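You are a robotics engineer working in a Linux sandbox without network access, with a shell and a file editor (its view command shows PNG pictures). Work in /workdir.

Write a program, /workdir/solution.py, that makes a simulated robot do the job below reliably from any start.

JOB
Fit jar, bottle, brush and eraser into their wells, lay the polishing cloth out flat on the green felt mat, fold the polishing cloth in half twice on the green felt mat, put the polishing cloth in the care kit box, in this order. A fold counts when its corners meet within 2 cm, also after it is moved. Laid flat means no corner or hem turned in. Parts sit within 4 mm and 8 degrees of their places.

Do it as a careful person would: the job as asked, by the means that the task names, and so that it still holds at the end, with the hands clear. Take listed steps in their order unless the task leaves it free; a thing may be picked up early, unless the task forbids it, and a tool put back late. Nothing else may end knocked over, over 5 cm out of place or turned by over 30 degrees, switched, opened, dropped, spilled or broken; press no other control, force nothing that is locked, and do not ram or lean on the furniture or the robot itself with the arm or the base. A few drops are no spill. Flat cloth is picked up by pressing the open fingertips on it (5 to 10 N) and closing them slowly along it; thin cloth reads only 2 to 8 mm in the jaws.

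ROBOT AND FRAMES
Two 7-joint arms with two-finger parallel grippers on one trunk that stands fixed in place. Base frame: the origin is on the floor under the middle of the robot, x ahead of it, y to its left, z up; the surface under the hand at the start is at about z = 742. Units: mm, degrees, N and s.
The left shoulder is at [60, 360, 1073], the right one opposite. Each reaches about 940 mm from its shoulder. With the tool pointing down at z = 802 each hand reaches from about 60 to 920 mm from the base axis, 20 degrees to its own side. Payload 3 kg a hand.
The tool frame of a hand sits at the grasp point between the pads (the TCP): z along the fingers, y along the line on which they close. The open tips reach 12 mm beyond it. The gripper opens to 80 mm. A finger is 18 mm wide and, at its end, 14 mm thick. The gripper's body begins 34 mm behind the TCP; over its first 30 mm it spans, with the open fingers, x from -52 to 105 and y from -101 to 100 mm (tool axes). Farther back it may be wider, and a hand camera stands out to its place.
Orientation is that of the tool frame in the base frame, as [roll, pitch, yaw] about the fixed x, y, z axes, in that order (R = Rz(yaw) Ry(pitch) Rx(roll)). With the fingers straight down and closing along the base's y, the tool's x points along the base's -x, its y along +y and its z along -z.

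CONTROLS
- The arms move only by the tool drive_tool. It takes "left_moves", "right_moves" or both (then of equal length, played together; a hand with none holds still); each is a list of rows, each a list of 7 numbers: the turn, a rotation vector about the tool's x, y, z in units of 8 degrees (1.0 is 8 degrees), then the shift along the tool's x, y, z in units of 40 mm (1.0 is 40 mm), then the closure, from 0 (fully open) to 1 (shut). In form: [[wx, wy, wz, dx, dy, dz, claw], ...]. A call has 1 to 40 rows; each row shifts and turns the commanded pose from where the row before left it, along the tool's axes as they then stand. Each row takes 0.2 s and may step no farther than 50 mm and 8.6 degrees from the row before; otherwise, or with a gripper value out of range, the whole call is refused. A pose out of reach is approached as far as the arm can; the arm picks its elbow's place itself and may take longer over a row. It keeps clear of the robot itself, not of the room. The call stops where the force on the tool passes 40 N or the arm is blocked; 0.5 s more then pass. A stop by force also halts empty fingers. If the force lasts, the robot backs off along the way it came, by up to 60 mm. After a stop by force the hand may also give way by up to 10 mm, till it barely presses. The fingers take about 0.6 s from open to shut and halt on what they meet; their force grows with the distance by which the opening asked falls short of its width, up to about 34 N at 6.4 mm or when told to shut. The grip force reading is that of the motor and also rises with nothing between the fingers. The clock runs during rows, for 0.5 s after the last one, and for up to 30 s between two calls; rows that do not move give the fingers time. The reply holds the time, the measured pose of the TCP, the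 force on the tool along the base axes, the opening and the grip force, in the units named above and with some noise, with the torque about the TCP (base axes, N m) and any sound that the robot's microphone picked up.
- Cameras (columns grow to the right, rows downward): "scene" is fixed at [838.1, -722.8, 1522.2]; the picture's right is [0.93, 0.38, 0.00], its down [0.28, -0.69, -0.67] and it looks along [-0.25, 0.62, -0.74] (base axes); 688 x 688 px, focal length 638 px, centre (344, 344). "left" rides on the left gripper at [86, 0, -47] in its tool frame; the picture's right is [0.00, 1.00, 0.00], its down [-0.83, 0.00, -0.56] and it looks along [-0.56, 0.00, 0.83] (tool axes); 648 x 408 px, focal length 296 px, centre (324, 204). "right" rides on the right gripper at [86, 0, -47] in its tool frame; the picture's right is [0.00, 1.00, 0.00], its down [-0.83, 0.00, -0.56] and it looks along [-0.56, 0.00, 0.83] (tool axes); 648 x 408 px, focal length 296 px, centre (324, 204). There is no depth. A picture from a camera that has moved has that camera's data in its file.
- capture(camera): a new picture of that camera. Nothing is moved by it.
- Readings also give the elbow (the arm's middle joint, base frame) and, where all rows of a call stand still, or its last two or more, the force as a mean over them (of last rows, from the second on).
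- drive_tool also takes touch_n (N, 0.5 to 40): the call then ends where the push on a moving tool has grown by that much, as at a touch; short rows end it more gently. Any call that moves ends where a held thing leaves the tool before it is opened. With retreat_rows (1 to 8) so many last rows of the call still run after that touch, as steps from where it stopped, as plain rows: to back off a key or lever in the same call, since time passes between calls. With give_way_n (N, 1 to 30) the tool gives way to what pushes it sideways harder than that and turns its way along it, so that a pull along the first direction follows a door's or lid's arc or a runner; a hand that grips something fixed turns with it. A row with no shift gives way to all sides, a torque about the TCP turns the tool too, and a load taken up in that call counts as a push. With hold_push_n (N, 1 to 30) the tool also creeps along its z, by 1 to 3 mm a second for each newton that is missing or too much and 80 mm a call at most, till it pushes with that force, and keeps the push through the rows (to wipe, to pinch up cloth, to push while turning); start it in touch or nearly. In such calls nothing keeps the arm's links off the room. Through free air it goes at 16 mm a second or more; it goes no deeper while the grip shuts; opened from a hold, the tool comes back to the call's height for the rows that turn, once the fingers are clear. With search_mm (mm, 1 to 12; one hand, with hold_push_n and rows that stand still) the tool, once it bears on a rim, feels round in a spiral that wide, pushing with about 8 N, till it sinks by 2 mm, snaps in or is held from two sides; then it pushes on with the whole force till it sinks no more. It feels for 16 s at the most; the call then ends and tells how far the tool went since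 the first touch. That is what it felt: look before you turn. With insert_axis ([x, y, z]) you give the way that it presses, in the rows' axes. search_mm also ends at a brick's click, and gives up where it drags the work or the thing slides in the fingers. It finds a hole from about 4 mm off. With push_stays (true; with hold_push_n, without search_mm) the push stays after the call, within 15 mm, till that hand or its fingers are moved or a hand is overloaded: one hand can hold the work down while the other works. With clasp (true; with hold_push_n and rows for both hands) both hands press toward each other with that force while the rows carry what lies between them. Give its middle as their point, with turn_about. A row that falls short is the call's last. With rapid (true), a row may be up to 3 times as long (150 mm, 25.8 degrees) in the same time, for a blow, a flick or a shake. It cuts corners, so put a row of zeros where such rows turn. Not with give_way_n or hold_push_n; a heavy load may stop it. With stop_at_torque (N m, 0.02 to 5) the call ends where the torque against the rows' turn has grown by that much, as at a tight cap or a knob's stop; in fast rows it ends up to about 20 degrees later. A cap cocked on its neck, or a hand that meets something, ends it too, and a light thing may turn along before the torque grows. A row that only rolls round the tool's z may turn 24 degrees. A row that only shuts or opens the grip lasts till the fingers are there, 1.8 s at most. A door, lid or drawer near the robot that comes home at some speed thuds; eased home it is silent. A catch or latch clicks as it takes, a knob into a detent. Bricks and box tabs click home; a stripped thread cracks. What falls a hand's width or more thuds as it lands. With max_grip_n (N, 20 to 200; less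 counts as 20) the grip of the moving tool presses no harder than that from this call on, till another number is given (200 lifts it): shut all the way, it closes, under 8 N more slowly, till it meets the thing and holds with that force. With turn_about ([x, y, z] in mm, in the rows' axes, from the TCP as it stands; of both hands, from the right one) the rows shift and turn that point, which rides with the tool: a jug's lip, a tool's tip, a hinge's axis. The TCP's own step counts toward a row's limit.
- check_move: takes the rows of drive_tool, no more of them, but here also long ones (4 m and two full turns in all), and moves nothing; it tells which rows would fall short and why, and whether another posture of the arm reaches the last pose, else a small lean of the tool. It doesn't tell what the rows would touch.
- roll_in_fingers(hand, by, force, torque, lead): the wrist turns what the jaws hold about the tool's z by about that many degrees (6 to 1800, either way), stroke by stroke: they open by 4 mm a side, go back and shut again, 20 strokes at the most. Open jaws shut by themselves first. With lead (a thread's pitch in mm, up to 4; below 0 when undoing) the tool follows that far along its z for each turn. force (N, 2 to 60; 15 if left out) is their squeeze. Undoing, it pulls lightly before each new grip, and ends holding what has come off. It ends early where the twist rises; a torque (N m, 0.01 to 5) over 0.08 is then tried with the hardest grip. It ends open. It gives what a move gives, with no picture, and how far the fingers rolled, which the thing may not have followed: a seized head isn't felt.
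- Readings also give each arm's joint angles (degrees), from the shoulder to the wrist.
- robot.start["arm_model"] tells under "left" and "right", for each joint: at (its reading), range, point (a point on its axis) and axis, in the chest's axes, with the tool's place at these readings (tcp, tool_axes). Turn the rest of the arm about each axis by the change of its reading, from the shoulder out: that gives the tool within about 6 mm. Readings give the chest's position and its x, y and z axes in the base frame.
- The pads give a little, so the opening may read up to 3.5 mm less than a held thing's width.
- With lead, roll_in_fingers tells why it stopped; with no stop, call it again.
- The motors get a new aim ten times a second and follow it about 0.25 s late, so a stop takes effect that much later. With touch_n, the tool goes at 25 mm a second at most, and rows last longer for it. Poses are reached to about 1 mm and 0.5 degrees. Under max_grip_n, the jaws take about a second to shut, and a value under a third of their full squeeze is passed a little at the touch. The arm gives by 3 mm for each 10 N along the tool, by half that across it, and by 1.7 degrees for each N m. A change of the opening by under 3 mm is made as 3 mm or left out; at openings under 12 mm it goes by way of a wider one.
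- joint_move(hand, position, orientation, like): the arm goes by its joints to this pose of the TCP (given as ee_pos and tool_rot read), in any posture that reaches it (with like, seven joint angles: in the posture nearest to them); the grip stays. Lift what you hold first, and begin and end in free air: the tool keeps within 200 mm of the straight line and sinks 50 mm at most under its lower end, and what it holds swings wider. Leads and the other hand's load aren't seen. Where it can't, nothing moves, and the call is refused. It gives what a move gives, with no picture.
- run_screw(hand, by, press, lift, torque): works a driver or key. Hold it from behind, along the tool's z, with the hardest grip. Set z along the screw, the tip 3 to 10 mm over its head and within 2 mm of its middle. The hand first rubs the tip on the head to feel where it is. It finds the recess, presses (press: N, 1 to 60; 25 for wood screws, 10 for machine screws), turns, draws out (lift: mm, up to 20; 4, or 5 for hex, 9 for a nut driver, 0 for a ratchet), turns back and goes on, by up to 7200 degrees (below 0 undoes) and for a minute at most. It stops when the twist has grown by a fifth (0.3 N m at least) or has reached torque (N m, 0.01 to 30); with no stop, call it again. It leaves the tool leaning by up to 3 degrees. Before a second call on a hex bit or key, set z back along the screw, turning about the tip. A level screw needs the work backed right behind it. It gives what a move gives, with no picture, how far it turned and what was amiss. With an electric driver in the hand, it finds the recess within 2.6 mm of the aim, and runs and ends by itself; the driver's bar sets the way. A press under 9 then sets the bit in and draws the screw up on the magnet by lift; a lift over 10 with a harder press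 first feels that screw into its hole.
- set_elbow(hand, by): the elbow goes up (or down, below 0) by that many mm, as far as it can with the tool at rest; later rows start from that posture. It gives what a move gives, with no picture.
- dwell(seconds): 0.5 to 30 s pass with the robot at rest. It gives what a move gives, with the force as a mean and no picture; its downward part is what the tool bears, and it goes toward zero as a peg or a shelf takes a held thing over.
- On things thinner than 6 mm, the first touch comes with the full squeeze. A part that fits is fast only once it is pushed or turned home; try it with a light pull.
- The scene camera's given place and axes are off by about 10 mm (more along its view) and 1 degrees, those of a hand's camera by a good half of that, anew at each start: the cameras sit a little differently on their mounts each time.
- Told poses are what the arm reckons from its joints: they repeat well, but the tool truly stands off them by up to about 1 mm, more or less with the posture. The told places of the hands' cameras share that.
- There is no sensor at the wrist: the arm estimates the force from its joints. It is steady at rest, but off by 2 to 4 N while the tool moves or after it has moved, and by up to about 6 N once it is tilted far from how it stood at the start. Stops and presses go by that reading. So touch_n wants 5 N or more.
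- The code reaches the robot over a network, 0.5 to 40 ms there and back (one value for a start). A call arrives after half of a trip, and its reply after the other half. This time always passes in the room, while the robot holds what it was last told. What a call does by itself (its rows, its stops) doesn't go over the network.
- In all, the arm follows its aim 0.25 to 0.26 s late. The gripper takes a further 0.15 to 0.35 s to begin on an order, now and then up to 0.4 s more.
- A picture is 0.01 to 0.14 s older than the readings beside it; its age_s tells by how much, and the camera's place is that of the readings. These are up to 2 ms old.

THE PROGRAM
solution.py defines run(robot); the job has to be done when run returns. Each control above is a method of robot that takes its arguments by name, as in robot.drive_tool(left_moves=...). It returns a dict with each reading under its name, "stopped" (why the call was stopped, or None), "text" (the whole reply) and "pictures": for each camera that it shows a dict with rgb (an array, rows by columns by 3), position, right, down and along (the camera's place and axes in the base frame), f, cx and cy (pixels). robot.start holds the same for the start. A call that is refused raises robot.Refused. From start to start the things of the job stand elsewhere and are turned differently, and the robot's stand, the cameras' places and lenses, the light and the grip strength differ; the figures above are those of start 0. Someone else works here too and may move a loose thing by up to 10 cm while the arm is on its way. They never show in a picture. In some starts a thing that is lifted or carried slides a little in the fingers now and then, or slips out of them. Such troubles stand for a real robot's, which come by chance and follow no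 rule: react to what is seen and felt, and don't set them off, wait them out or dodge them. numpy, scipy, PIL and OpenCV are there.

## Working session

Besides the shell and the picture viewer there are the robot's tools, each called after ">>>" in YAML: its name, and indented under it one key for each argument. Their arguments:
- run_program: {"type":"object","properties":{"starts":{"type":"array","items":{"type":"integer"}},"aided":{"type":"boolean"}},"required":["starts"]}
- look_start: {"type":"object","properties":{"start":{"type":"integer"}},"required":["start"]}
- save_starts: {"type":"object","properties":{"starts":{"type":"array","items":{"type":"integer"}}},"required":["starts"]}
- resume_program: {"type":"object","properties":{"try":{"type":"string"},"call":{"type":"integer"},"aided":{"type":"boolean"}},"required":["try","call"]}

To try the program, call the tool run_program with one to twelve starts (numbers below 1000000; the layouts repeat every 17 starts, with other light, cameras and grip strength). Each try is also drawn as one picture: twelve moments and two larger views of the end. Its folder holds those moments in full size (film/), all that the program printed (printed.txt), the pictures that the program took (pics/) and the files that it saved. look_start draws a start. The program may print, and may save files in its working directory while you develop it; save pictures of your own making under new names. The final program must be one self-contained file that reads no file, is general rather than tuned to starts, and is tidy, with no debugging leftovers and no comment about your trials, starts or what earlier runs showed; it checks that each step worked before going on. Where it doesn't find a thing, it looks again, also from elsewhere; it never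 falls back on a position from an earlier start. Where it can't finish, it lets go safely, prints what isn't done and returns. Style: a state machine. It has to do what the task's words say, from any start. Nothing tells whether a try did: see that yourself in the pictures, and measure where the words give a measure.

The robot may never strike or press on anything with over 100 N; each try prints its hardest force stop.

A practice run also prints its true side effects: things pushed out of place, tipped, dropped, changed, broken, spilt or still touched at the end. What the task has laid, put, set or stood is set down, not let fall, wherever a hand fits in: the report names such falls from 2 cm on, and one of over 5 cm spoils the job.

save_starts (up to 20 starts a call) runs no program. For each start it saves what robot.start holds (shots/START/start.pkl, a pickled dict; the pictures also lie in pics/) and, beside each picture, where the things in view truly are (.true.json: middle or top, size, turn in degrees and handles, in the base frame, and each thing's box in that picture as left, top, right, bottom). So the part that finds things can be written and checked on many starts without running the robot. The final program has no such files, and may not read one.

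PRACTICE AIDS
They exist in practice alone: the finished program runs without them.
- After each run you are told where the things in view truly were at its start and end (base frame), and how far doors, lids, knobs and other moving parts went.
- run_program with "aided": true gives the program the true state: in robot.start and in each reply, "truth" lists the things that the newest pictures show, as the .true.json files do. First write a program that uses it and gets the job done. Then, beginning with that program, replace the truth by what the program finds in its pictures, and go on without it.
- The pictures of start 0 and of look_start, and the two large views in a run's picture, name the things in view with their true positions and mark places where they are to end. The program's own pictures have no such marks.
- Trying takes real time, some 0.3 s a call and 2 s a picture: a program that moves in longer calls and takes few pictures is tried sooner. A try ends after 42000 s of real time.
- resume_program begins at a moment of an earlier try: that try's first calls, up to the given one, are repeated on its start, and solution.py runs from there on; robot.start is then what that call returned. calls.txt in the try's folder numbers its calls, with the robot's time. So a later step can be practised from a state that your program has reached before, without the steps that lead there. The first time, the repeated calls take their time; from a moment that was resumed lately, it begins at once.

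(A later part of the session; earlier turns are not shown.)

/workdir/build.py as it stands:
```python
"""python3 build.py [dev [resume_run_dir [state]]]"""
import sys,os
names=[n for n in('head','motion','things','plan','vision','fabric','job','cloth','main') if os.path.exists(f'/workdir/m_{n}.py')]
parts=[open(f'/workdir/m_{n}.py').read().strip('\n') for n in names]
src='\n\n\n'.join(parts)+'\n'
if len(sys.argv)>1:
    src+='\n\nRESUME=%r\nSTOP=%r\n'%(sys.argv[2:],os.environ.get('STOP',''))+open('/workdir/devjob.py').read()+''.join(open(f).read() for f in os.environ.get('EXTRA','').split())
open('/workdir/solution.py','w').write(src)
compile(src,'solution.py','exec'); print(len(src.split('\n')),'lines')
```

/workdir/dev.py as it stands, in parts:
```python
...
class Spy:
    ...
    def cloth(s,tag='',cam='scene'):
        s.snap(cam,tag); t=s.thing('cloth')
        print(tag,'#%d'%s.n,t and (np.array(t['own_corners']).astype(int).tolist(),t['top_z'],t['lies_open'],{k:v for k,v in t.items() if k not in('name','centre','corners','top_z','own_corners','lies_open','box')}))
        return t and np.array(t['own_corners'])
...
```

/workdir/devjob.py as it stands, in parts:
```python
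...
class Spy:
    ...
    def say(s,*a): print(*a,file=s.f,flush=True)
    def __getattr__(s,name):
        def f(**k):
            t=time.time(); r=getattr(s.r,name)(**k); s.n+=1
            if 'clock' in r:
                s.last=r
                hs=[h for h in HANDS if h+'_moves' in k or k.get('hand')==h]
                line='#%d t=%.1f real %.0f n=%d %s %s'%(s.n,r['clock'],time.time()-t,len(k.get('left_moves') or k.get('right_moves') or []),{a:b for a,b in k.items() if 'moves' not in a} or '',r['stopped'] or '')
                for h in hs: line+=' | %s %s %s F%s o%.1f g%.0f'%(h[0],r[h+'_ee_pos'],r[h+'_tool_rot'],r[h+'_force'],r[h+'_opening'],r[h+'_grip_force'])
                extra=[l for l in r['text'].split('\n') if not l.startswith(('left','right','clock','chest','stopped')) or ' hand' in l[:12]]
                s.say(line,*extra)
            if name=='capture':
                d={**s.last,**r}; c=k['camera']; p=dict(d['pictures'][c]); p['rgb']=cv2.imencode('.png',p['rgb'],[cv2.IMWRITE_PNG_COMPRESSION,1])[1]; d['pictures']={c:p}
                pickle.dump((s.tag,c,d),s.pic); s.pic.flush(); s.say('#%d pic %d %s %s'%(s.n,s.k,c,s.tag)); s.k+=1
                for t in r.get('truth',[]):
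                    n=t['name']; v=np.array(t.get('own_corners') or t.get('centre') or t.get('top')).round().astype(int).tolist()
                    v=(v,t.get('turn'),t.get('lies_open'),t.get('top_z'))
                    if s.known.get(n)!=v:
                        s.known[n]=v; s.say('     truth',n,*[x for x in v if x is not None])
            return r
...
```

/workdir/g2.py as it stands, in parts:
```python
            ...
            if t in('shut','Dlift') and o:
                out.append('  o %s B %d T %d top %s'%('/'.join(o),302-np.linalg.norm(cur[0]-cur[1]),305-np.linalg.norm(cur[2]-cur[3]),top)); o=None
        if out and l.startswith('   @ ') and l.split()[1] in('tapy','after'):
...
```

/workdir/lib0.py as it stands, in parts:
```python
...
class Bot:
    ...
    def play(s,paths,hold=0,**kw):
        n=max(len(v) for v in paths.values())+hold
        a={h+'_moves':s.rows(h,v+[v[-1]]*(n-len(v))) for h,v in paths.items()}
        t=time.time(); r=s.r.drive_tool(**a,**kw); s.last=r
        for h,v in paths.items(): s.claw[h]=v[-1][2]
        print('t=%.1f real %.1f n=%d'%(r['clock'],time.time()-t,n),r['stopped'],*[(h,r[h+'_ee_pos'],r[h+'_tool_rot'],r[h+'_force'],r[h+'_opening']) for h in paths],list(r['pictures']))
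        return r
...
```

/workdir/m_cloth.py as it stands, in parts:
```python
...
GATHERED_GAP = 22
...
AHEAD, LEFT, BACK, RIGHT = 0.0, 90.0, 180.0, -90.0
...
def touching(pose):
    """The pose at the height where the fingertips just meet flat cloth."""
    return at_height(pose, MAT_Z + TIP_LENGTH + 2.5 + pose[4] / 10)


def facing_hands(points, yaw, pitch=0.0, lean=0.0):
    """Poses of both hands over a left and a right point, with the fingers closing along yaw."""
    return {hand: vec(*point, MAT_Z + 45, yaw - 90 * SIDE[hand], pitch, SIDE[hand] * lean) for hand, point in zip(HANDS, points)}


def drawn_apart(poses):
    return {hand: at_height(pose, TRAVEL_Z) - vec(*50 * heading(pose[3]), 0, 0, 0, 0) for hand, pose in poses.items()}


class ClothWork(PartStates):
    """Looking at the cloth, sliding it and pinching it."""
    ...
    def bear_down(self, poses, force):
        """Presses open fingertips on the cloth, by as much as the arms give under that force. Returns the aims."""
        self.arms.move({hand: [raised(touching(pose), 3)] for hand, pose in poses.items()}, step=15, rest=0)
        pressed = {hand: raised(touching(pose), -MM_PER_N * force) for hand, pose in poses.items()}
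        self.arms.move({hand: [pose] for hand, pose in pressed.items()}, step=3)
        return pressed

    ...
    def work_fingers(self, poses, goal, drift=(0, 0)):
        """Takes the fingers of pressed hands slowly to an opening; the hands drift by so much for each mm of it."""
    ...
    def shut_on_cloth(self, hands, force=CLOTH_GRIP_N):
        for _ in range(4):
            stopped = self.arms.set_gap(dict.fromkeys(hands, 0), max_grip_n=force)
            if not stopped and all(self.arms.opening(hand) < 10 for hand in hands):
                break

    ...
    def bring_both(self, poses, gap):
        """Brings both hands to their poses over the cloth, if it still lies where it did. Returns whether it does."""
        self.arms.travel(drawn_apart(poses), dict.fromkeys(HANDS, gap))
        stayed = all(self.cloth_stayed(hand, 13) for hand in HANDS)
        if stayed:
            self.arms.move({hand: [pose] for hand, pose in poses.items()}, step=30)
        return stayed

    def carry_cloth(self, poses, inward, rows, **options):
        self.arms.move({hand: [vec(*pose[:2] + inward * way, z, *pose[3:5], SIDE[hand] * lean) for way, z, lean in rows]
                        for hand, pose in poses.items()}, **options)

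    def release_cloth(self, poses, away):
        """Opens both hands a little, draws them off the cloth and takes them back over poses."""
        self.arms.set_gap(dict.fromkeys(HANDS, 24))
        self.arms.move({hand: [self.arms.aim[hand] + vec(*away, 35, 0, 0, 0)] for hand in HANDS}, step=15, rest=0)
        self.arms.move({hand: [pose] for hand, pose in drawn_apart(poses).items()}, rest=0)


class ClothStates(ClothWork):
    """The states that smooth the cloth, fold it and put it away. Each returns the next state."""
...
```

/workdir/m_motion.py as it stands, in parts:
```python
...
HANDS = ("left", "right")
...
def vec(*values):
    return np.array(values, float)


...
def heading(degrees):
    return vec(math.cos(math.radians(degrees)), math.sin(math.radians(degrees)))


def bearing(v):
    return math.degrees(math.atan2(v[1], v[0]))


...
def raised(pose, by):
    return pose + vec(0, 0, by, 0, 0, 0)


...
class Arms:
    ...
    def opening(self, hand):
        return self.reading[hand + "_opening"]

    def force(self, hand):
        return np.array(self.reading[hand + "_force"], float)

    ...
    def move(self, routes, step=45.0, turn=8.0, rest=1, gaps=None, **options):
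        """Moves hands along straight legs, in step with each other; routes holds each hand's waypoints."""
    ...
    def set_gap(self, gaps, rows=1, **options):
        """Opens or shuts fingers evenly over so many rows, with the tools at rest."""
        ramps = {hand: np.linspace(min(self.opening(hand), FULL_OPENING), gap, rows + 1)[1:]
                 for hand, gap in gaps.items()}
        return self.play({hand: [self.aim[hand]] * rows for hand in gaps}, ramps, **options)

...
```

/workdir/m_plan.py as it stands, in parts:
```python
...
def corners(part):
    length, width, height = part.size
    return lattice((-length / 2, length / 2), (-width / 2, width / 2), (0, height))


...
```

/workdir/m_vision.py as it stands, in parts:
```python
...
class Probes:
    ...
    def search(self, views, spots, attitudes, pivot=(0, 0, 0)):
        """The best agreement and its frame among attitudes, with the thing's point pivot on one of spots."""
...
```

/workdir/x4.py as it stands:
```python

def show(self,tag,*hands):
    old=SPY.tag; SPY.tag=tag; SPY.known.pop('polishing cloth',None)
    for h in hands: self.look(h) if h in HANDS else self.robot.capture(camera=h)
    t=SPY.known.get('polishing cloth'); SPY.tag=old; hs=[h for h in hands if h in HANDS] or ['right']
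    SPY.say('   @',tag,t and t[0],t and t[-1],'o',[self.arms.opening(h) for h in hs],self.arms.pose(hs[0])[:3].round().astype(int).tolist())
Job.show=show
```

View /workdir/v/a.jpg

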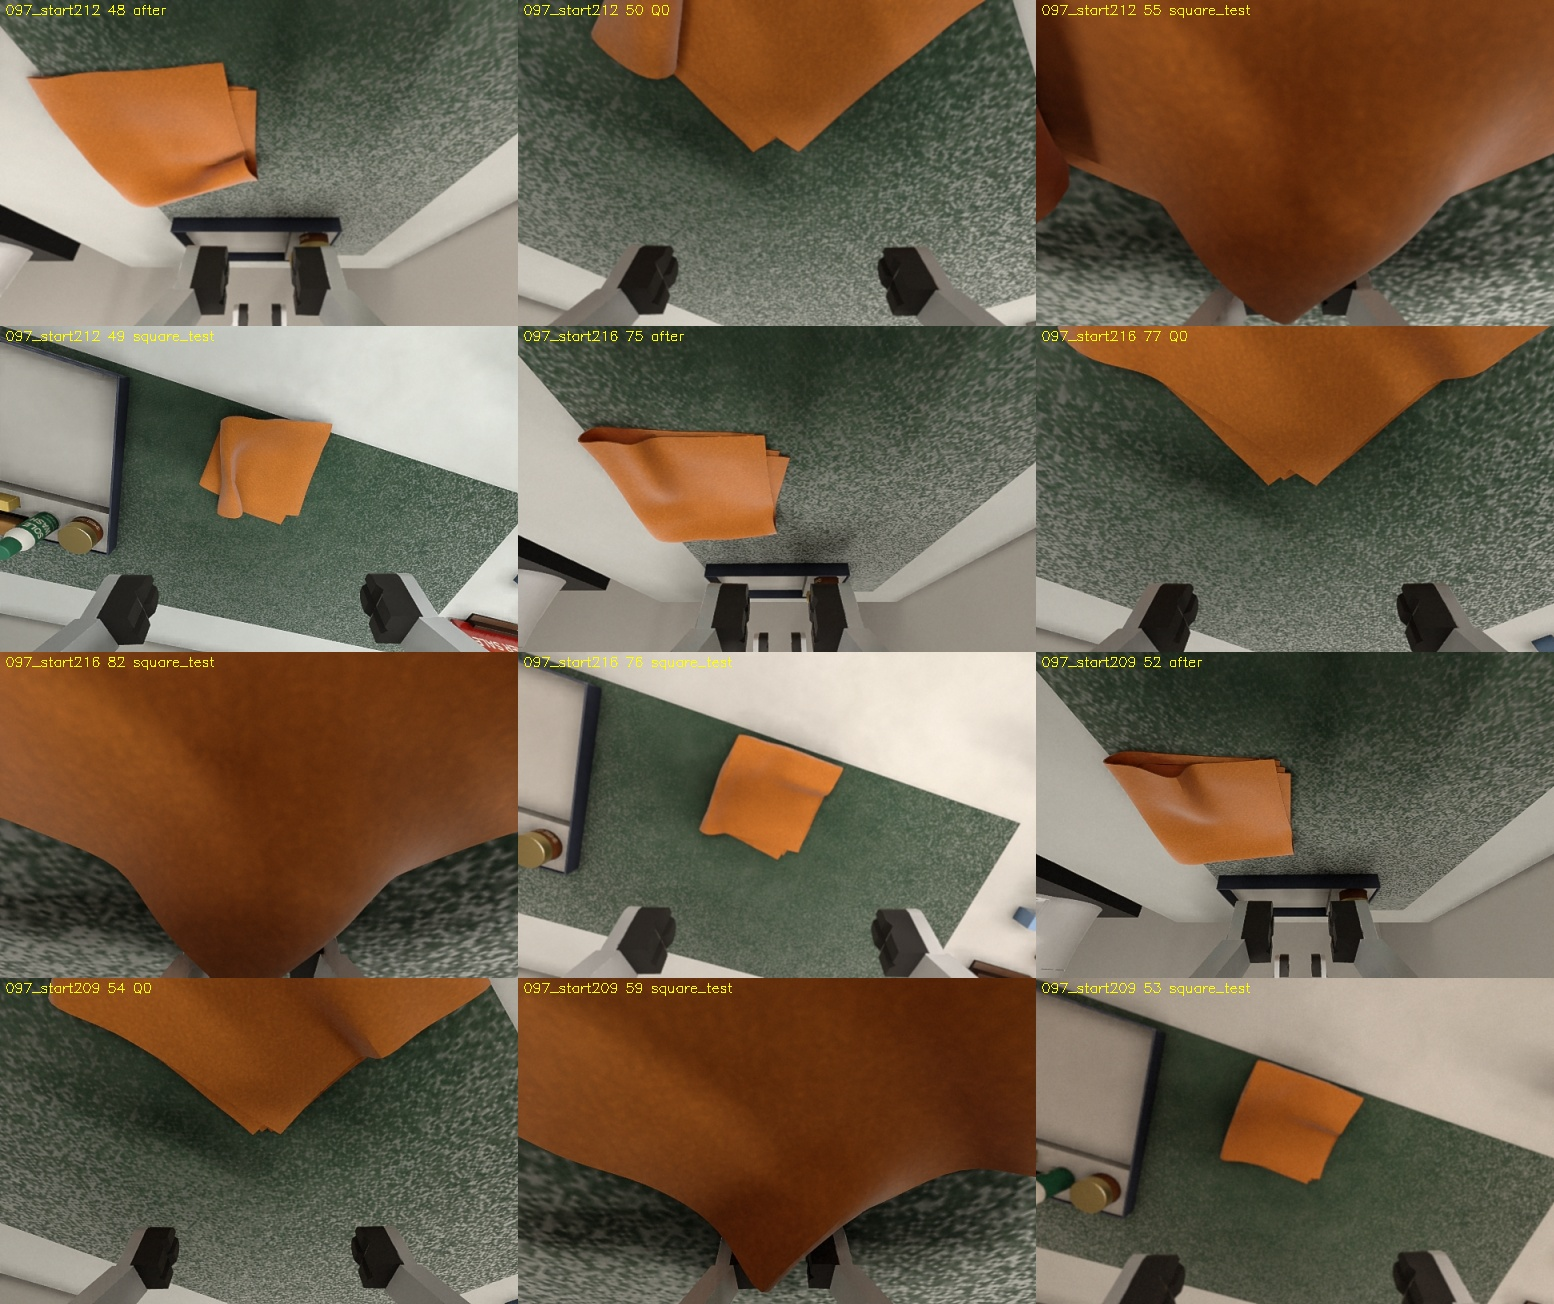

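```bash
cd /workdir; cat > rt.py <<'EOF'
import re,sys,collections,glob
for d in sys.argv[1:]:
    T=collections.OrderedDict(); st=''
    for l in open('/workdir/runs/'+d+'/trace.txt'):
        if l.startswith('=='): st=l.split()[1]
        m=re.search(r'real (\d+)',l)
        if m: T[st]=T.get(st,0)+int(m[1])
        if ' pic ' in l: T['pics']=T.get('pics',0)+1
    print(d,dict(T),sum(T.values()))
EOF
python3 rt.py 097_start209 097_start212 097_start218; ls runs/097_start209; ls runs/081_start121; cat x5.py | head -60
```

```text
097_start209 {'survey': 11, 'pics': 70, 'take_part': 45, 'carry_part': 29, 'insert_part': 61, 'let_go': 12, 'study_cloth': 20, 'smooth_cloth': 45, 'centre_cloth': 17, 'fold_once': 57, 'place_strip': 34, 'fold_twice': 96, 'square_test': 48, 'place_packet': 5, 'take_side': 88, 'check_packet': 6} 644
097_start212 {'survey': 16, 'pics': 69, 'take_part': 35, 'carry_part': 24, 'insert_part': 34, 'let_go': 9, 'study_cloth': 24, 'smooth_cloth': 52, 'centre_cloth': 16, 'fold_once': 57, 'place_strip': 40, 'fold_twice': 109, 'square_test': 71, 'place_packet': 3, 'take_packet': 59, 'stow_packet': 89, 'check_packet': 120} 827
097_start218 {'survey': 18, 'pics': 108, 'take_part': 61, 'carry_part': 39, 'insert_part': 39, 'let_go': 16, 'stand_part': 3, 'inspect_part': 18, 'study_cloth': 50, 'smooth_cloth': 312, 'centre_cloth': 18, 'fold_once': 55, 'place_strip': 119, 'fold_twice': 916} 1772
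calls.txt
film
film.png
log.pks
pics
printed.txt
snap_0.0_001_survey.pkl
snap_103.8_017_insert_part.pkl
snap_107.5_018_insert_part.pkl
snap_114.7_019_insert_part.pkl
snap_118.5_020_let_go.pkl
snap_121.8_021_choose_part.pkl
snap_121.8_022_take_part.pkl
snap_133.1_023_carry_part.pkl
snap_141.2_024_insert_part.pkl
snap_147.6_025_let_go.pkl
snap_150.6_026_choose_part.pkl
snap_150.6_027_study_cloth.pkl
snap_157.0_028_smooth_cloth.pkl
snap_169.2_029_study_cloth.pkl
snap_17.4_002_choose_part.pkl
snap_17.4_003_take_part.pkl
snap_180.3_030_smooth_cloth.pkl
snap_195.0_031_study_cloth.pkl
snap_202.2_032_centre_cloth.pkl
snap_212.5_033_study_cloth.pkl
snap_216.5_034_fold_once.pkl
snap_241.4_035_place_strip.pkl
snap_259.5_036_place_strip.pkl
snap_263.6_037_fold_twice.pkl
snap_294.5_038_square_test.pkl
snap_331.1_039_place_packet.pkl
snap_339.2_040_take_side.pkl
snap_360.5_041_check_packet.pkl
snap_40.0_004_carry_part.pkl
snap_44.4_005_insert_part.pkl
snap_48.7_006_let_go.pkl
snap_51.8_007_choose_part.pkl
snap_51.8_008_take_part.pkl
snap_60.5_009_carry_part.pkl
snap_64.1_010_insert_part.pkl
snap_71.2_011_let_go.pkl
snap_74.1_012_choose_part.pkl
snap_74.1_013_take_part.pkl
snap_83.2_014_carry_part.pkl
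snap_88.3_015_insert_part.pkl
snap_97.5_016_insert_part.pkl
solution.py
trace.txt
calls.txt
film.png
log.pks
printed.txt
snap_0.0_001_survey.pkl
snap_107.1_019_insert_part.pkl
snap_111.0_020_let_go.pkl
snap_114.2_021_choose_part.pkl
snap_114.2_022_take_part.pkl
snap_125.8_023_carry_part.pkl
snap_131.4_024_insert_part.pkl
snap_139.8_025_insert_part.pkl
snap_144.3_026_insert_part.pkl
snap_152.9_027_let_go.pkl
snap_155.5_028_choose_part.pkl
snap_155.5_029_take_part.pkl
snap_165.1_030_carry_part.pkl
snap_17.4_002_choose_part.pkl
snap_17.4_003_take_part.pkl
snap_171.0_031_insert_part.pkl
snap_175.3_032_let_go.pkl
snap_178.1_033_choose_part.pkl
snap_178.1_034_take_part.pkl
snap_186.5_035_carry_part.pkl
snap_194.7_036_insert_part.pkl
snap_201.9_037_let_go.pkl
snap_204.7_038_choose_part.pkl
snap_204.7_039_study_cloth.pkl
snap_214.3_040_smooth_cloth.pkl
snap_226.5_041_study_cloth.pkl
snap_235.0_042_smooth_cloth.pkl
snap_250.3_043_study_cloth.pkl
snap_254.6_044_centre_cloth.pkl
snap_268.9_045_study_cloth.pkl
snap_275.4_046_fold_once.pkl
snap_307.6_047_turn_strip.pkl
snap_318.9_048_fold_twice.pkl
snap_36.0_004_choose_part.pkl
snap_36.0_005_inspect_part.pkl
snap_360.9_049_turn_packet.pkl
snap_401.3_050_stow_cloth.pkl
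snap_442.1_051_check_all.pkl
snap_46.8_006_choose_part.pkl
snap_46.8_007_take_part.pkl
snap_59.7_008_carry_part.pkl
snap_63.8_009_insert_part.pkl
snap_63.8_010_carry_part.pkl
snap_67.3_011_stand_part.pkl
snap_69.4_012_let_go.pkl
snap_72.0_013_choose_part.pkl
snap_72.0_014_inspect_part.pkl
snap_81.9_015_choose_part.pkl
snap_81.9_016_take_part.pkl
snap_94.9_017_carry_part.pkl
snap_98.6_018_insert_part.pkl
solution.py
trace.txt
DEPTH=17; PIN=1
def grasp_apex(self):
    c,arms=self.see_cloth(MAT_Z+6),self.arms
    _,tip,_,far=c.corners(c.yaw); yaw=bearing(far-tip); d=heading(yaw)
    first=vec(*tip+d*DEPTH,790,yaw,0,0)
    self.bring('right',at_height(first,TRAVEL_Z))
    if PIN:
        pin=vec(*far-d*45,790,yaw-180+0,0,0)
        arms.travel({'left':pin},{'left':30}); self.bear_down({'left':pin},4)
    arms.go('right',first,step=25,rest=0)
    low=raised(touching(first),-2)
    arms.go('right',raised(low,5),step=10,rest=0); arms.go('right',raised(low,-2),step=3)
    self.work_fingers({'right':raised(low,-2)},24)
    arms.go('right',raised(low,1.5),step=4)
    for _ in range(4):
        if not arms.set_gap({'right':0},max_grip_n=200): break
    self.show('shut','right')
    if PIN: arms.travel({'left':PARK['left']},{'left':FULL_OPENING})
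    return first,d
def stow_cloth(self):
    arms=self.arms; tray=self.box@Frame.upright(*TRAY_CENTRE,0,0)
    first,d=grasp_apex(self); H=808
    stops=[first[:2],*tray([(x,y,0) for x,y in((-130,180),(-135,110),(-90,30),(-20,-25),(62,-62))])[:,:2]]
    tail=first[:2]+135*d
    arms.go('right',at_height(first,785),step=10,rest=0)
    for k,(a,b) in enumerate(zip(stops,stops[1:])):
        poses=[]
        for p in np.linspace(a,b,7)[1:]:
            tail=p+135*unit(tail-p); poses.append(vec(*p,H+10*(k==4),bearing(tail-p),-15,0))
        arms.go('right',*poses,step=16); self.show('leg%d'%k,'scene')
    arms.set_gap({'right':24}); self.show('loosed','right','scene')
    end=arms.aim['right']; out=vec(*-25*heading(end[3]),35,0,0,0)
    arms.go('right',end+out,raised(end+out,40),step=15)
    self.look_at(tray.origin[:2]-(40,0),1030,0); self.show('rest','right','scene')
Job.stow_cloth=stow_cloth
```

```bash
cd /workdir; grep -n "VARIANT" runs/081_start121/solution.py | head; awk '/^START=/{c=1} c' runs/081_start121/solution.py | head -62; sed -n '/^@dataclass/,/^def touching/p' old_cloth6.txt
```

```text
1696:print('VARIANT depth',DEPTH,'pin',PIN,'hang',HANG)
@dataclass(frozen=True)
class Fold:
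    """Both hands pinch the line to fold, lift it till the halves hang together, and lay them down toward the robot.

    Each row of lifting and laying holds the way toward the robot, the height and the lean of the fingers.
    """
    pitch: float
    force: float
    thinnest: float
    lifting: tuple
    laying: tuple


FIRST_FOLD = Fold(0, 8, 1.2, ((0, 800, 0), (0, 830, 0), (-50, 900, 0)),
                  ((-20, 880, 0), (40, 830, 0), (100, 785, 0), (130, 763, 0)))
SECOND_FOLD = Fold(20, 25, 2.95, ((0, 800, 0), (0, 860, 0), (-45, 898, 4), (-95, 906, 10)),
                   ((-85, 885, 12), (-25, 877, 24), (35, 855, 38), (85, 832, 47), (135, 811, 50)))


def touching(pose):
```

```bash
cd /workdir; sed -n '/def fold(self/,/^class ClothStates/p' runs/081_start121/solution.py; sed -n '/def fold_twice/,/def turn_packet/p' runs/081_start121/solution.py | head -40; sed -n '1690,1745p' runs/081_start121/solution.py | cut -c1-200
```

```text
    def fold(self, fold, left, right):
        """Folds the cloth along the line through two points. Returns whether the hands held it to the end."""
        arms, yaw = self.arms, bearing(left - right) - 90
        poses = {hand: vec(*point, MAT_Z + 45, yaw - 90 * SIDE[hand], fold.pitch, -SIDE[hand] * fold.force / 32)
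                 for hand, point in zip(HANDS, (left, right))}
        apart = {hand: at_height(pose, TRAVEL_Z) - vec(*heading(pose[3]) * 50, 0, 0, 0, 0) for hand, pose in poses.items()}

        def follow(rows, **options):
            routes = {hand: [vec(*(pose[:2] - heading(yaw) * way), z, *pose[3:5], SIDE[hand] * lean)
                             for way, z, lean in rows] for hand, pose in poses.items()}
            arms.move(routes, **options)

        def holding():
            return fold.thinnest < arms.opening("left") < 10 and 1.2 < arms.opening("right") < 10

        arms.travel(apart, dict.fromkeys(HANDS, PINCH_GAP))
        if not all(self.cloth_stayed(hand, 8) for hand in HANDS):
            return False
        arms.move({hand: [pose] for hand, pose in poses.items()}, step=30)
        self.pinch(poses, fold.force)
        held = holding()
        if held:
            follow(fold.lifting, step=22, rest=2)
            self.show('hanging', 'left')
            follow(fold.laying, step=15, rest=0)
            arms.set_gap(dict.fromkeys(HANDS, 24))
            self.cloth.centre = self.cloth.centre - heading(yaw) * 70
        else:
            self.unpinch(poses, fold.force)
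        away = vec(*heading(yaw) * -0.8 * fold.laying[-1][2] * held, 35, 0, 0, 0)
        arms.move({hand: [arms.aim[hand] + away] for hand in HANDS}, step=15, rest=0)
        arms.move({hand: [pose] for hand, pose in apart.items()}, rest=0)
        return held


class ClothStates(ClothWork):
    def fold_twice(self):
        cloth = self.see_cloth()
        near, _, _, far = cloth.corners(cloth.yaw)
        middle, inward = (near + far) / 2, heading(bearing(far - near) - 90)
        if not self.fold(SECOND_FOLD, middle + INSET * inward, middle + (INSET + 97) * inward):
            return self.fold_twice
        if not self.see_cloth().folded(2):
            raise GiveUp("the second fold is not neat")
        return self.turn_packet

    def turn_packet(self):
    for h in hands: self.look(h) if h in HANDS else self.robot.capture(camera=h)
    t=SPY.known.get('polishing cloth'); SPY.tag=old
    SPY.say('   @',tag,t and t[0],t and t[-1],'o',[self.arms.opening(h) for h in hands if h in HANDS],self.arms.pose(hands[0])[:3].round().astype(int).tolist())
Job.show=show
N=int(os.getcwd().split('start')[-1])%12
DEPTH=(17,25,33)[N%3]; PIN=N//3%2; HANG=(0,-15)[N//6]
print('VARIANT depth',DEPTH,'pin',PIN,'hang',HANG)
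def tap(self,point,facing,floor,depth,yaw,pitch=0):
    arms=self.arms; out=heading(facing)
    def at(way,z): return vec(*point+out*(way-pitch/5),z,yaw,pitch,0)
    z=floor+TIP_LENGTH+pitch/10
    arms.travel({'right':at(20,z+25)},{'right':0},810)
    arms.go('right',at(20,z+4),step=10,rest=0)
    arms.go('right',at(20,z-1.5),step=3)
    arms.go('right',at(9-depth,z-1.5),step=5)
    arms.go('right',at(16-depth,z+3),at(16-depth,z+45),step=20,rest=0)
def turn_packet(self):
    c=self.cloth; arms=self.arms
    self.slide_cloth(vec(*c.centre,c.yaw),vec(self.home[0]-65,c.centre[1],0))
    c=self.see_cloth(); tip=c.corners(c.yaw)[3]
    f=LEFT+c.yaw; p=c.edge(f,-35,30)[0]; tap(self,p,f,MAT_Z,13,f,12); self.show('tapy','right')
    f=AHEAD+c.yaw; p=c.edge(f,35,30)[0]; tap(self,p,f,MAT_Z,13,f,12); self.show('tapx','right')
    return self.stow_cloth
def stow_cloth(self):
    c,arms=self.see_cloth(MAT_Z+6),self.arms; centre=self.box((*TRAY_CENTRE,0))[:2]
    _,tip,_,far=c.corners(c.yaw); yaw=bearing(far-tip); d=heading(yaw)
    first=vec(*tip+d*DEPTH,790,yaw,0,0)
    self.bring('right',at_height(first,TRAVEL_Z)); self.show('above','right')
    if PIN:
        pin=vec(*far-d*45,790,yaw-180+0,0,0)
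        arms.travel({'left':pin},{'left':30}); self.bear_down({'left':pin},4)
    arms.go('right',first,step=25,rest=0)
    low=raised(touching(first),-2)
    arms.go('right',raised(low,5),step=10,rest=0); arms.go('right',raised(low,-2),step=3)
    self.show('down','right')
    self.work_fingers({'right':raised(low,-2)},24)
    self.show('gathered','right')
    arms.go('right',raised(low,1.5),step=4)
    for _ in range(4):
        if not arms.set_gap({'right':0},max_grip_n=200): break
    self.show('shut','right')
    if PIN: arms.travel({'left':PARK['left']},{'left':FULL_OPENING})
    def on(s,z,p): return vec(*first[:2]+d*s,z,yaw,p,0)
    arms.go('right',on(0,790,0),on(20,860,HANG/2),on(55,935,HANG),on(60,985,HANG),step=18,rest=2); self.show('hanging','right','scene')
    def at(u,z,p=0): return vec(*centre-heading(self.box.yaw+45)*u,z,self.box.yaw+45,p,0)
    arms.go('right',at(-90,985,HANG),step=20,rest=4); self.show('over','right','scene')
    arms.go('right',at(-90,950,HANG),at(-35,920,HANG),at(25,870,HANG*.7),step=12); self.show('landing','right','scene')
    end=112-DEPTH
    arms.go('right',at(end-22,815,HANG*.3),at(end-4,775),at(end,763),step=10); self.show('laid','right','scene')
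    arms.set_gap({'right':48},rows=3); self.show('loosed','right')
    arms.go('right',at(end,860),step=20)
    self.cloth.centre=centre
    return self.check_all
def check_all(self):
    arms=self.arms; centre=self.box((*TRAY_CENTRE,0))[:2]
    def see():
```

```bash
cd /workdir; cat > x10.py <<'EOF'

import os
START=int((os.getcwd().split('start')[-1].split('/')[0] or 0) if 'start' in os.getcwd() else 0)
ORDER=[124,125,127,213,216,212,220,109,111,112,117,119]
N=ORDER.index(START) if START in ORDER else START
SLIDE=N%2; FORCE=20
ClothWork.strip_home=property(lambda self: self.home+(0,30*SLIDE))
def tell(self,tag):
    self.show(tag,'left'); a=self.arms; t=SPY.known.get('polishing cloth')
    if t:
        C=np.array(t[0]); SPY.say('   %%',tag,'B %d T %d top %s'%(302-np.linalg.norm(C[0]-C[1]),305-np.linalg.norm(C[2]-C[3]),t[-1]),'o',[a.opening(h) for h in HANDS],'g',[round(a.reading[h+'_grip_force']) for h in HANDS],'f',[round(a.force(h)[2]) for h in HANDS],'T-B',(C[3]-C[0])[:2],(C[2]-C[1])[:2])
def fold_twice(self):
    arms=self.arms; cloth=self.cloth; trial=getattr(self,'trial',0); way='ABD'[(N//2+trial)%3]
    near,_,_,far=cloth.corners(cloth.yaw)
    yaw=bearing(far-near); middle=(near+far)/2; inward=-heading(yaw)
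    poses=facing_hands([middle+i*heading(yaw+RIGHT) for i in (12,109)],yaw,20,-FORCE/32)
    if not self.bring_both(poses,57): return self.place_strip
    self.trial=trial+1
    print('VARIANT',START,'slide',SLIDE,way); tell(self,'start'+way)
    goal=12 if way=='B' else 22
    drift=heading(yaw+RIGHT)*SLIDE*35/(57-goal)
    self.work_fingers(self.bear_down(poses,FORCE),goal,drift)
    poses={h:p+vec(*drift*(57-goal),0,0,0,0) for h,p in poses.items()}
    tell(self,'gather')
    for _ in range(3):
        if not arms.move({h:[raised(touching(p),{'A':1.5,'B':1.5,'D':-1.5}[way])] for h,p in poses.items()},step=4): break
    if way=='A':
        for _ in range(3):
            if not arms.set_gap(dict.fromkeys(HANDS,5.5),max_grip_n=200): break
        tell(self,'loose')
        self.carry_cloth(poses,inward,((0,775,0),),step=10); tell(self,'loose15')
    self.shut_on_cloth(poses,200 if way=='D' else 20); tell(self,'shut')
    self.carry_cloth(poses,inward,((0,810,0),),step=15,rest=2); tell(self,'lift')
    if trial<2:
        arms.move({h:[raised(touching(p),3)] for h,p in poses.items()},step=15,rest=0)
        arms.set_gap(dict.fromkeys(poses,GATHERED_GAP))
        pressed=self.bear_down(poses,12)
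        gaps=np.linspace(22,72,11)[1:]
        arms.play({h:[raised(p,0.3*(k%2)) for k in range(10)] for h,p in pressed.items()},dict.fromkeys(HANDS,gaps),max_grip_n=200)
        arms.move({h:[raised(arms.aim[h],45)] for h in HANDS},step=15,rest=0)
        tell(self,'undone')
        arms.move({h:[p] for h,p in drawn_apart(poses).items()},rest=0)
        return self.place_strip
    self.carry_cloth(poses,inward,((0,860,0),(-45,898,4),(-95,906,10)),step=22,rest=2)
    tell(self,'hang')
    self.carry_cloth(poses,inward,((-85,885,12),(-25,877,24),(35,855,38),(85,832,47),(135,811,50)),step=15,rest=0)
    self.release_cloth(poses,40*inward)
    self.show('after','left','scene')
    self.steps_done=3
ClothStates.fold_twice=fold_twice
EOF
EXTRA="x4.py x10.py" python3 build.py dev; cat dry.py | head -40; python3 dry.py 097_start209 fold_twice 2>&1 | tail -8
```

```text
1877 lines
"""python3 dry.py RUN state [state...]: runs states of solution.py on a kinematic stand-in, with the cloth as the snapshot had it"""
import sys,glob,os,numpy as np,types
from scipy.spatial.transform import Rotation as R
os.makedirs('/tmp/dry_start9',exist_ok=True); os.chdir('/tmp/dry_start9')
G={'__name__':'solution'}; m=types.ModuleType('solution'); sys.modules['solution']=m; G=m.__dict__
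exec(compile(open('/workdir/solution.py').read(),'solution.py','exec'),G)
class Fake:
    class Refused(Exception): pass
    def __init__(s): s.n=0
    def drive_tool(s,**k):
        r=dict(s.start); s.n+=1; out=[]
        for h in('left','right'):
            rows=k.get(h+'_moves')
            if not rows: continue
            p=np.array(r[h+'_ee_pos']); A=R.from_euler('xyz',r[h+'_tool_rot'],degrees=True).as_matrix(); worst=999; low=999
            for row in rows:
                assert np.linalg.norm(row[:3])*8<=8.6 and np.linalg.norm(row[3:6])*40<=50,row
                p=p+A@row[3:6]*40; A=A@R.from_rotvec(np.array(row[:3])*8,degrees=True).as_matrix()
                pose=G['pose_from'](p,A,s.job.arms.aim[h][3]); worst=min(worst,G['reach_margin'](h,pose))
                low=min(low,G['clearance'](G['Frame'].of_tool(pose)(G['HAND_BODY']),s.job.obstacles()),G['Frame'].of_tool(pose)(G['HAND_BODY'])[:,2].min()-742)
            r[h+'_ee_pos']=p.tolist(); r[h+'_tool_rot']=R.from_matrix(A).as_euler('xyz',degrees=True).tolist(); r[h+'_opening']=max(4.4,80*(1-rows[-1][6]))
            out.append('%s %s o%.0f reach %.0f body %.0f'%(h[0],pose.round().astype(int).tolist(),r[h+'_opening'],worst,low))
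        r['stopped']=None; r['text']=''; s.start=r; print(s.n,len(rows or k['left_moves']),*out); return r
f=Fake(); G['SPY']=types.SimpleNamespace(tag='',say=print)
def snap(name): return G['unpick'](open(sorted(glob.glob('/workdir/runs/%s*/snap_*_%s.pkl'%(sys.argv[1],name)))[-1],'rb'),f)[1]
for a in sys.argv[2:]:
    state,src,mv=(a+'::').split(':')[:3]; d=snap(src or state); f.start=d['arms'].reading; P=f.start.setdefault('pictures',{}); P.setdefault('scene',{'f':638.3})
    if mv:
        t,x,y=map(float,mv.split(',')); c=d['cloth']; M=G['turned'](t)[:2,:2]
        c.rim=(c.rim-c.centre)@M.T+(x,y); c.points=(c.points-c.centre)@M.T+(x,y); c.centre=np.array([x,y])
    job=G['Job'].__new__(G['Job']); job.__dict__.update(d); f.job=job
    job.see_cloth=lambda *a: job.cloth; job.cloth_stayed=lambda *a: True; job.show=lambda *a: print('   ',a); job.look=lambda h: None
    print('==',state,job.cloth.centre,job.cloth.yaw)
    try: print('->',getattr(job,state)())
    except G['GiveUp'] as e: print('GiveUp',e)
                    ~~~~~~~~~~~~~~~~~~^^
  File "solution.py", line 1845, in fold_twice
    print('VARIANT',START,'slide',SLIDE,way); tell(self,'start'+way)
                                              ~~~~^^^^^^^^^^^^^^^^^^
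  File "solution.py", line 1835, in tell
    self.show(tag,'left'); a=self.arms; t=SPY.known.get('polishing cloth')
                                          ^^^^^^^^^
AttributeError: 'types.SimpleNamespace' object has no attribute 'known'
```

```bash
cd /workdir; sed -i "s/types.SimpleNamespace(tag='',say=print)/types.SimpleNamespace(tag='',say=print,known={})/" dry.py; python3 dry.py 097_start209 fold_twice 2>&1 | tail -28 | cut -c1-170; df -h /workdir | tail -1
```

```text
== fold_twice [669.6  27.6] -2.4366531372070312
1 1 l [430, 420, 1000, 0, 0, 0] o80 reach 228 body 292 r [591, 21, 1029, 18, -10, 0] o80 reach 79 body 217
2 13 l [671, 139, 890, -92, 20, -1] o57 reach 160 body 144 r [663, -58, 890, 88, 20, 1] o57 reach 90 body 93
3 5 l [669, 89, 787, -92, 20, -1] o57 reach 139 body 41 r [665, -8, 787, 88, 20, 1] o57 reach 117 body 41
VARIANT 9 slide 1 B
    ('startB', 'left')
4 2 l [669, 89, 762, -92, 20, -1] o57 reach 134 body 15 r [665, -8, 762, 88, 20, 1] o57 reach 112 body 15
5 6 l [669, 89, 748, -92, 20, -1] o57 reach 131 body 1 r [665, -8, 748, 88, 20, 1] o57 reach 109 body 1
6 9 l [668, 54, 748, -92, 20, -1] o12 reach 121 body 1 r [664, -43, 748, 88, 20, 1] o12 reach 111 body 1
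    ('gather', 'left')
7 5 l [668, 54, 760, -92, 20, -1] o12 reach 121 body 4 r [664, -43, 760, 88, 20, 1] o12 reach 125 body 4
8 1 l [668, 54, 760, -92, 20, -1] o4 reach 123 body 14 r [664, -43, 760, 88, 20, 1] o4 reach 127 body 9
    ('shut', 'left')
9 6 l [668, 54, 810, -92, 20, 0] o4 reach 126 body 26 r [664, -43, 810, 88, 20, 0] o4 reach 130 body 9
    ('lift', 'left')
10 4 l [668, 54, 762, -92, 20, -1] o4 reach 124 body 15 r [664, -43, 762, 88, 20, 1] o4 reach 127 body 9
11 1 l [668, 54, 762, -92, 20, -1] o22 reach 124 body 15 r [664, -43, 762, 88, 20, 1] o22 reach 127 body 9
12 1 l [668, 54, 762, -92, 20, -1] o22 reach 124 body 15 r [664, -43, 762, 88, 20, 1] o22 reach 127 body 9
13 5 l [668, 54, 752, -92, 20, -1] o22 reach 122 body 6 r [664, -43, 752, 88, 20, 1] o22 reach 125 body 6
14 10 l [668, 54, 752, -92, 20, -1] o72 reach 122 body 6 r [664, -43, 752, 88, 20, 1] o72 reach 125 body 6
15 3 l [668, 54, 797, -92, 20, -1] o72 reach 125 body 21 r [664, -43, 797, 88, 20, 1] o72 reach 129 body 9
    ('undone', 'left')
16 3 l [670, 104, 890, -92, 20, -1] o72 reach 140 body 82 r [662, -93, 890, 88, 20, 1] o72 reach 145 body 56
-> <bound method ClothStates.place_strip of <solution.Job object at 0x7fdfbd5ab8c0>>
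/dev/vda        252G   13G   69G  16% /
```

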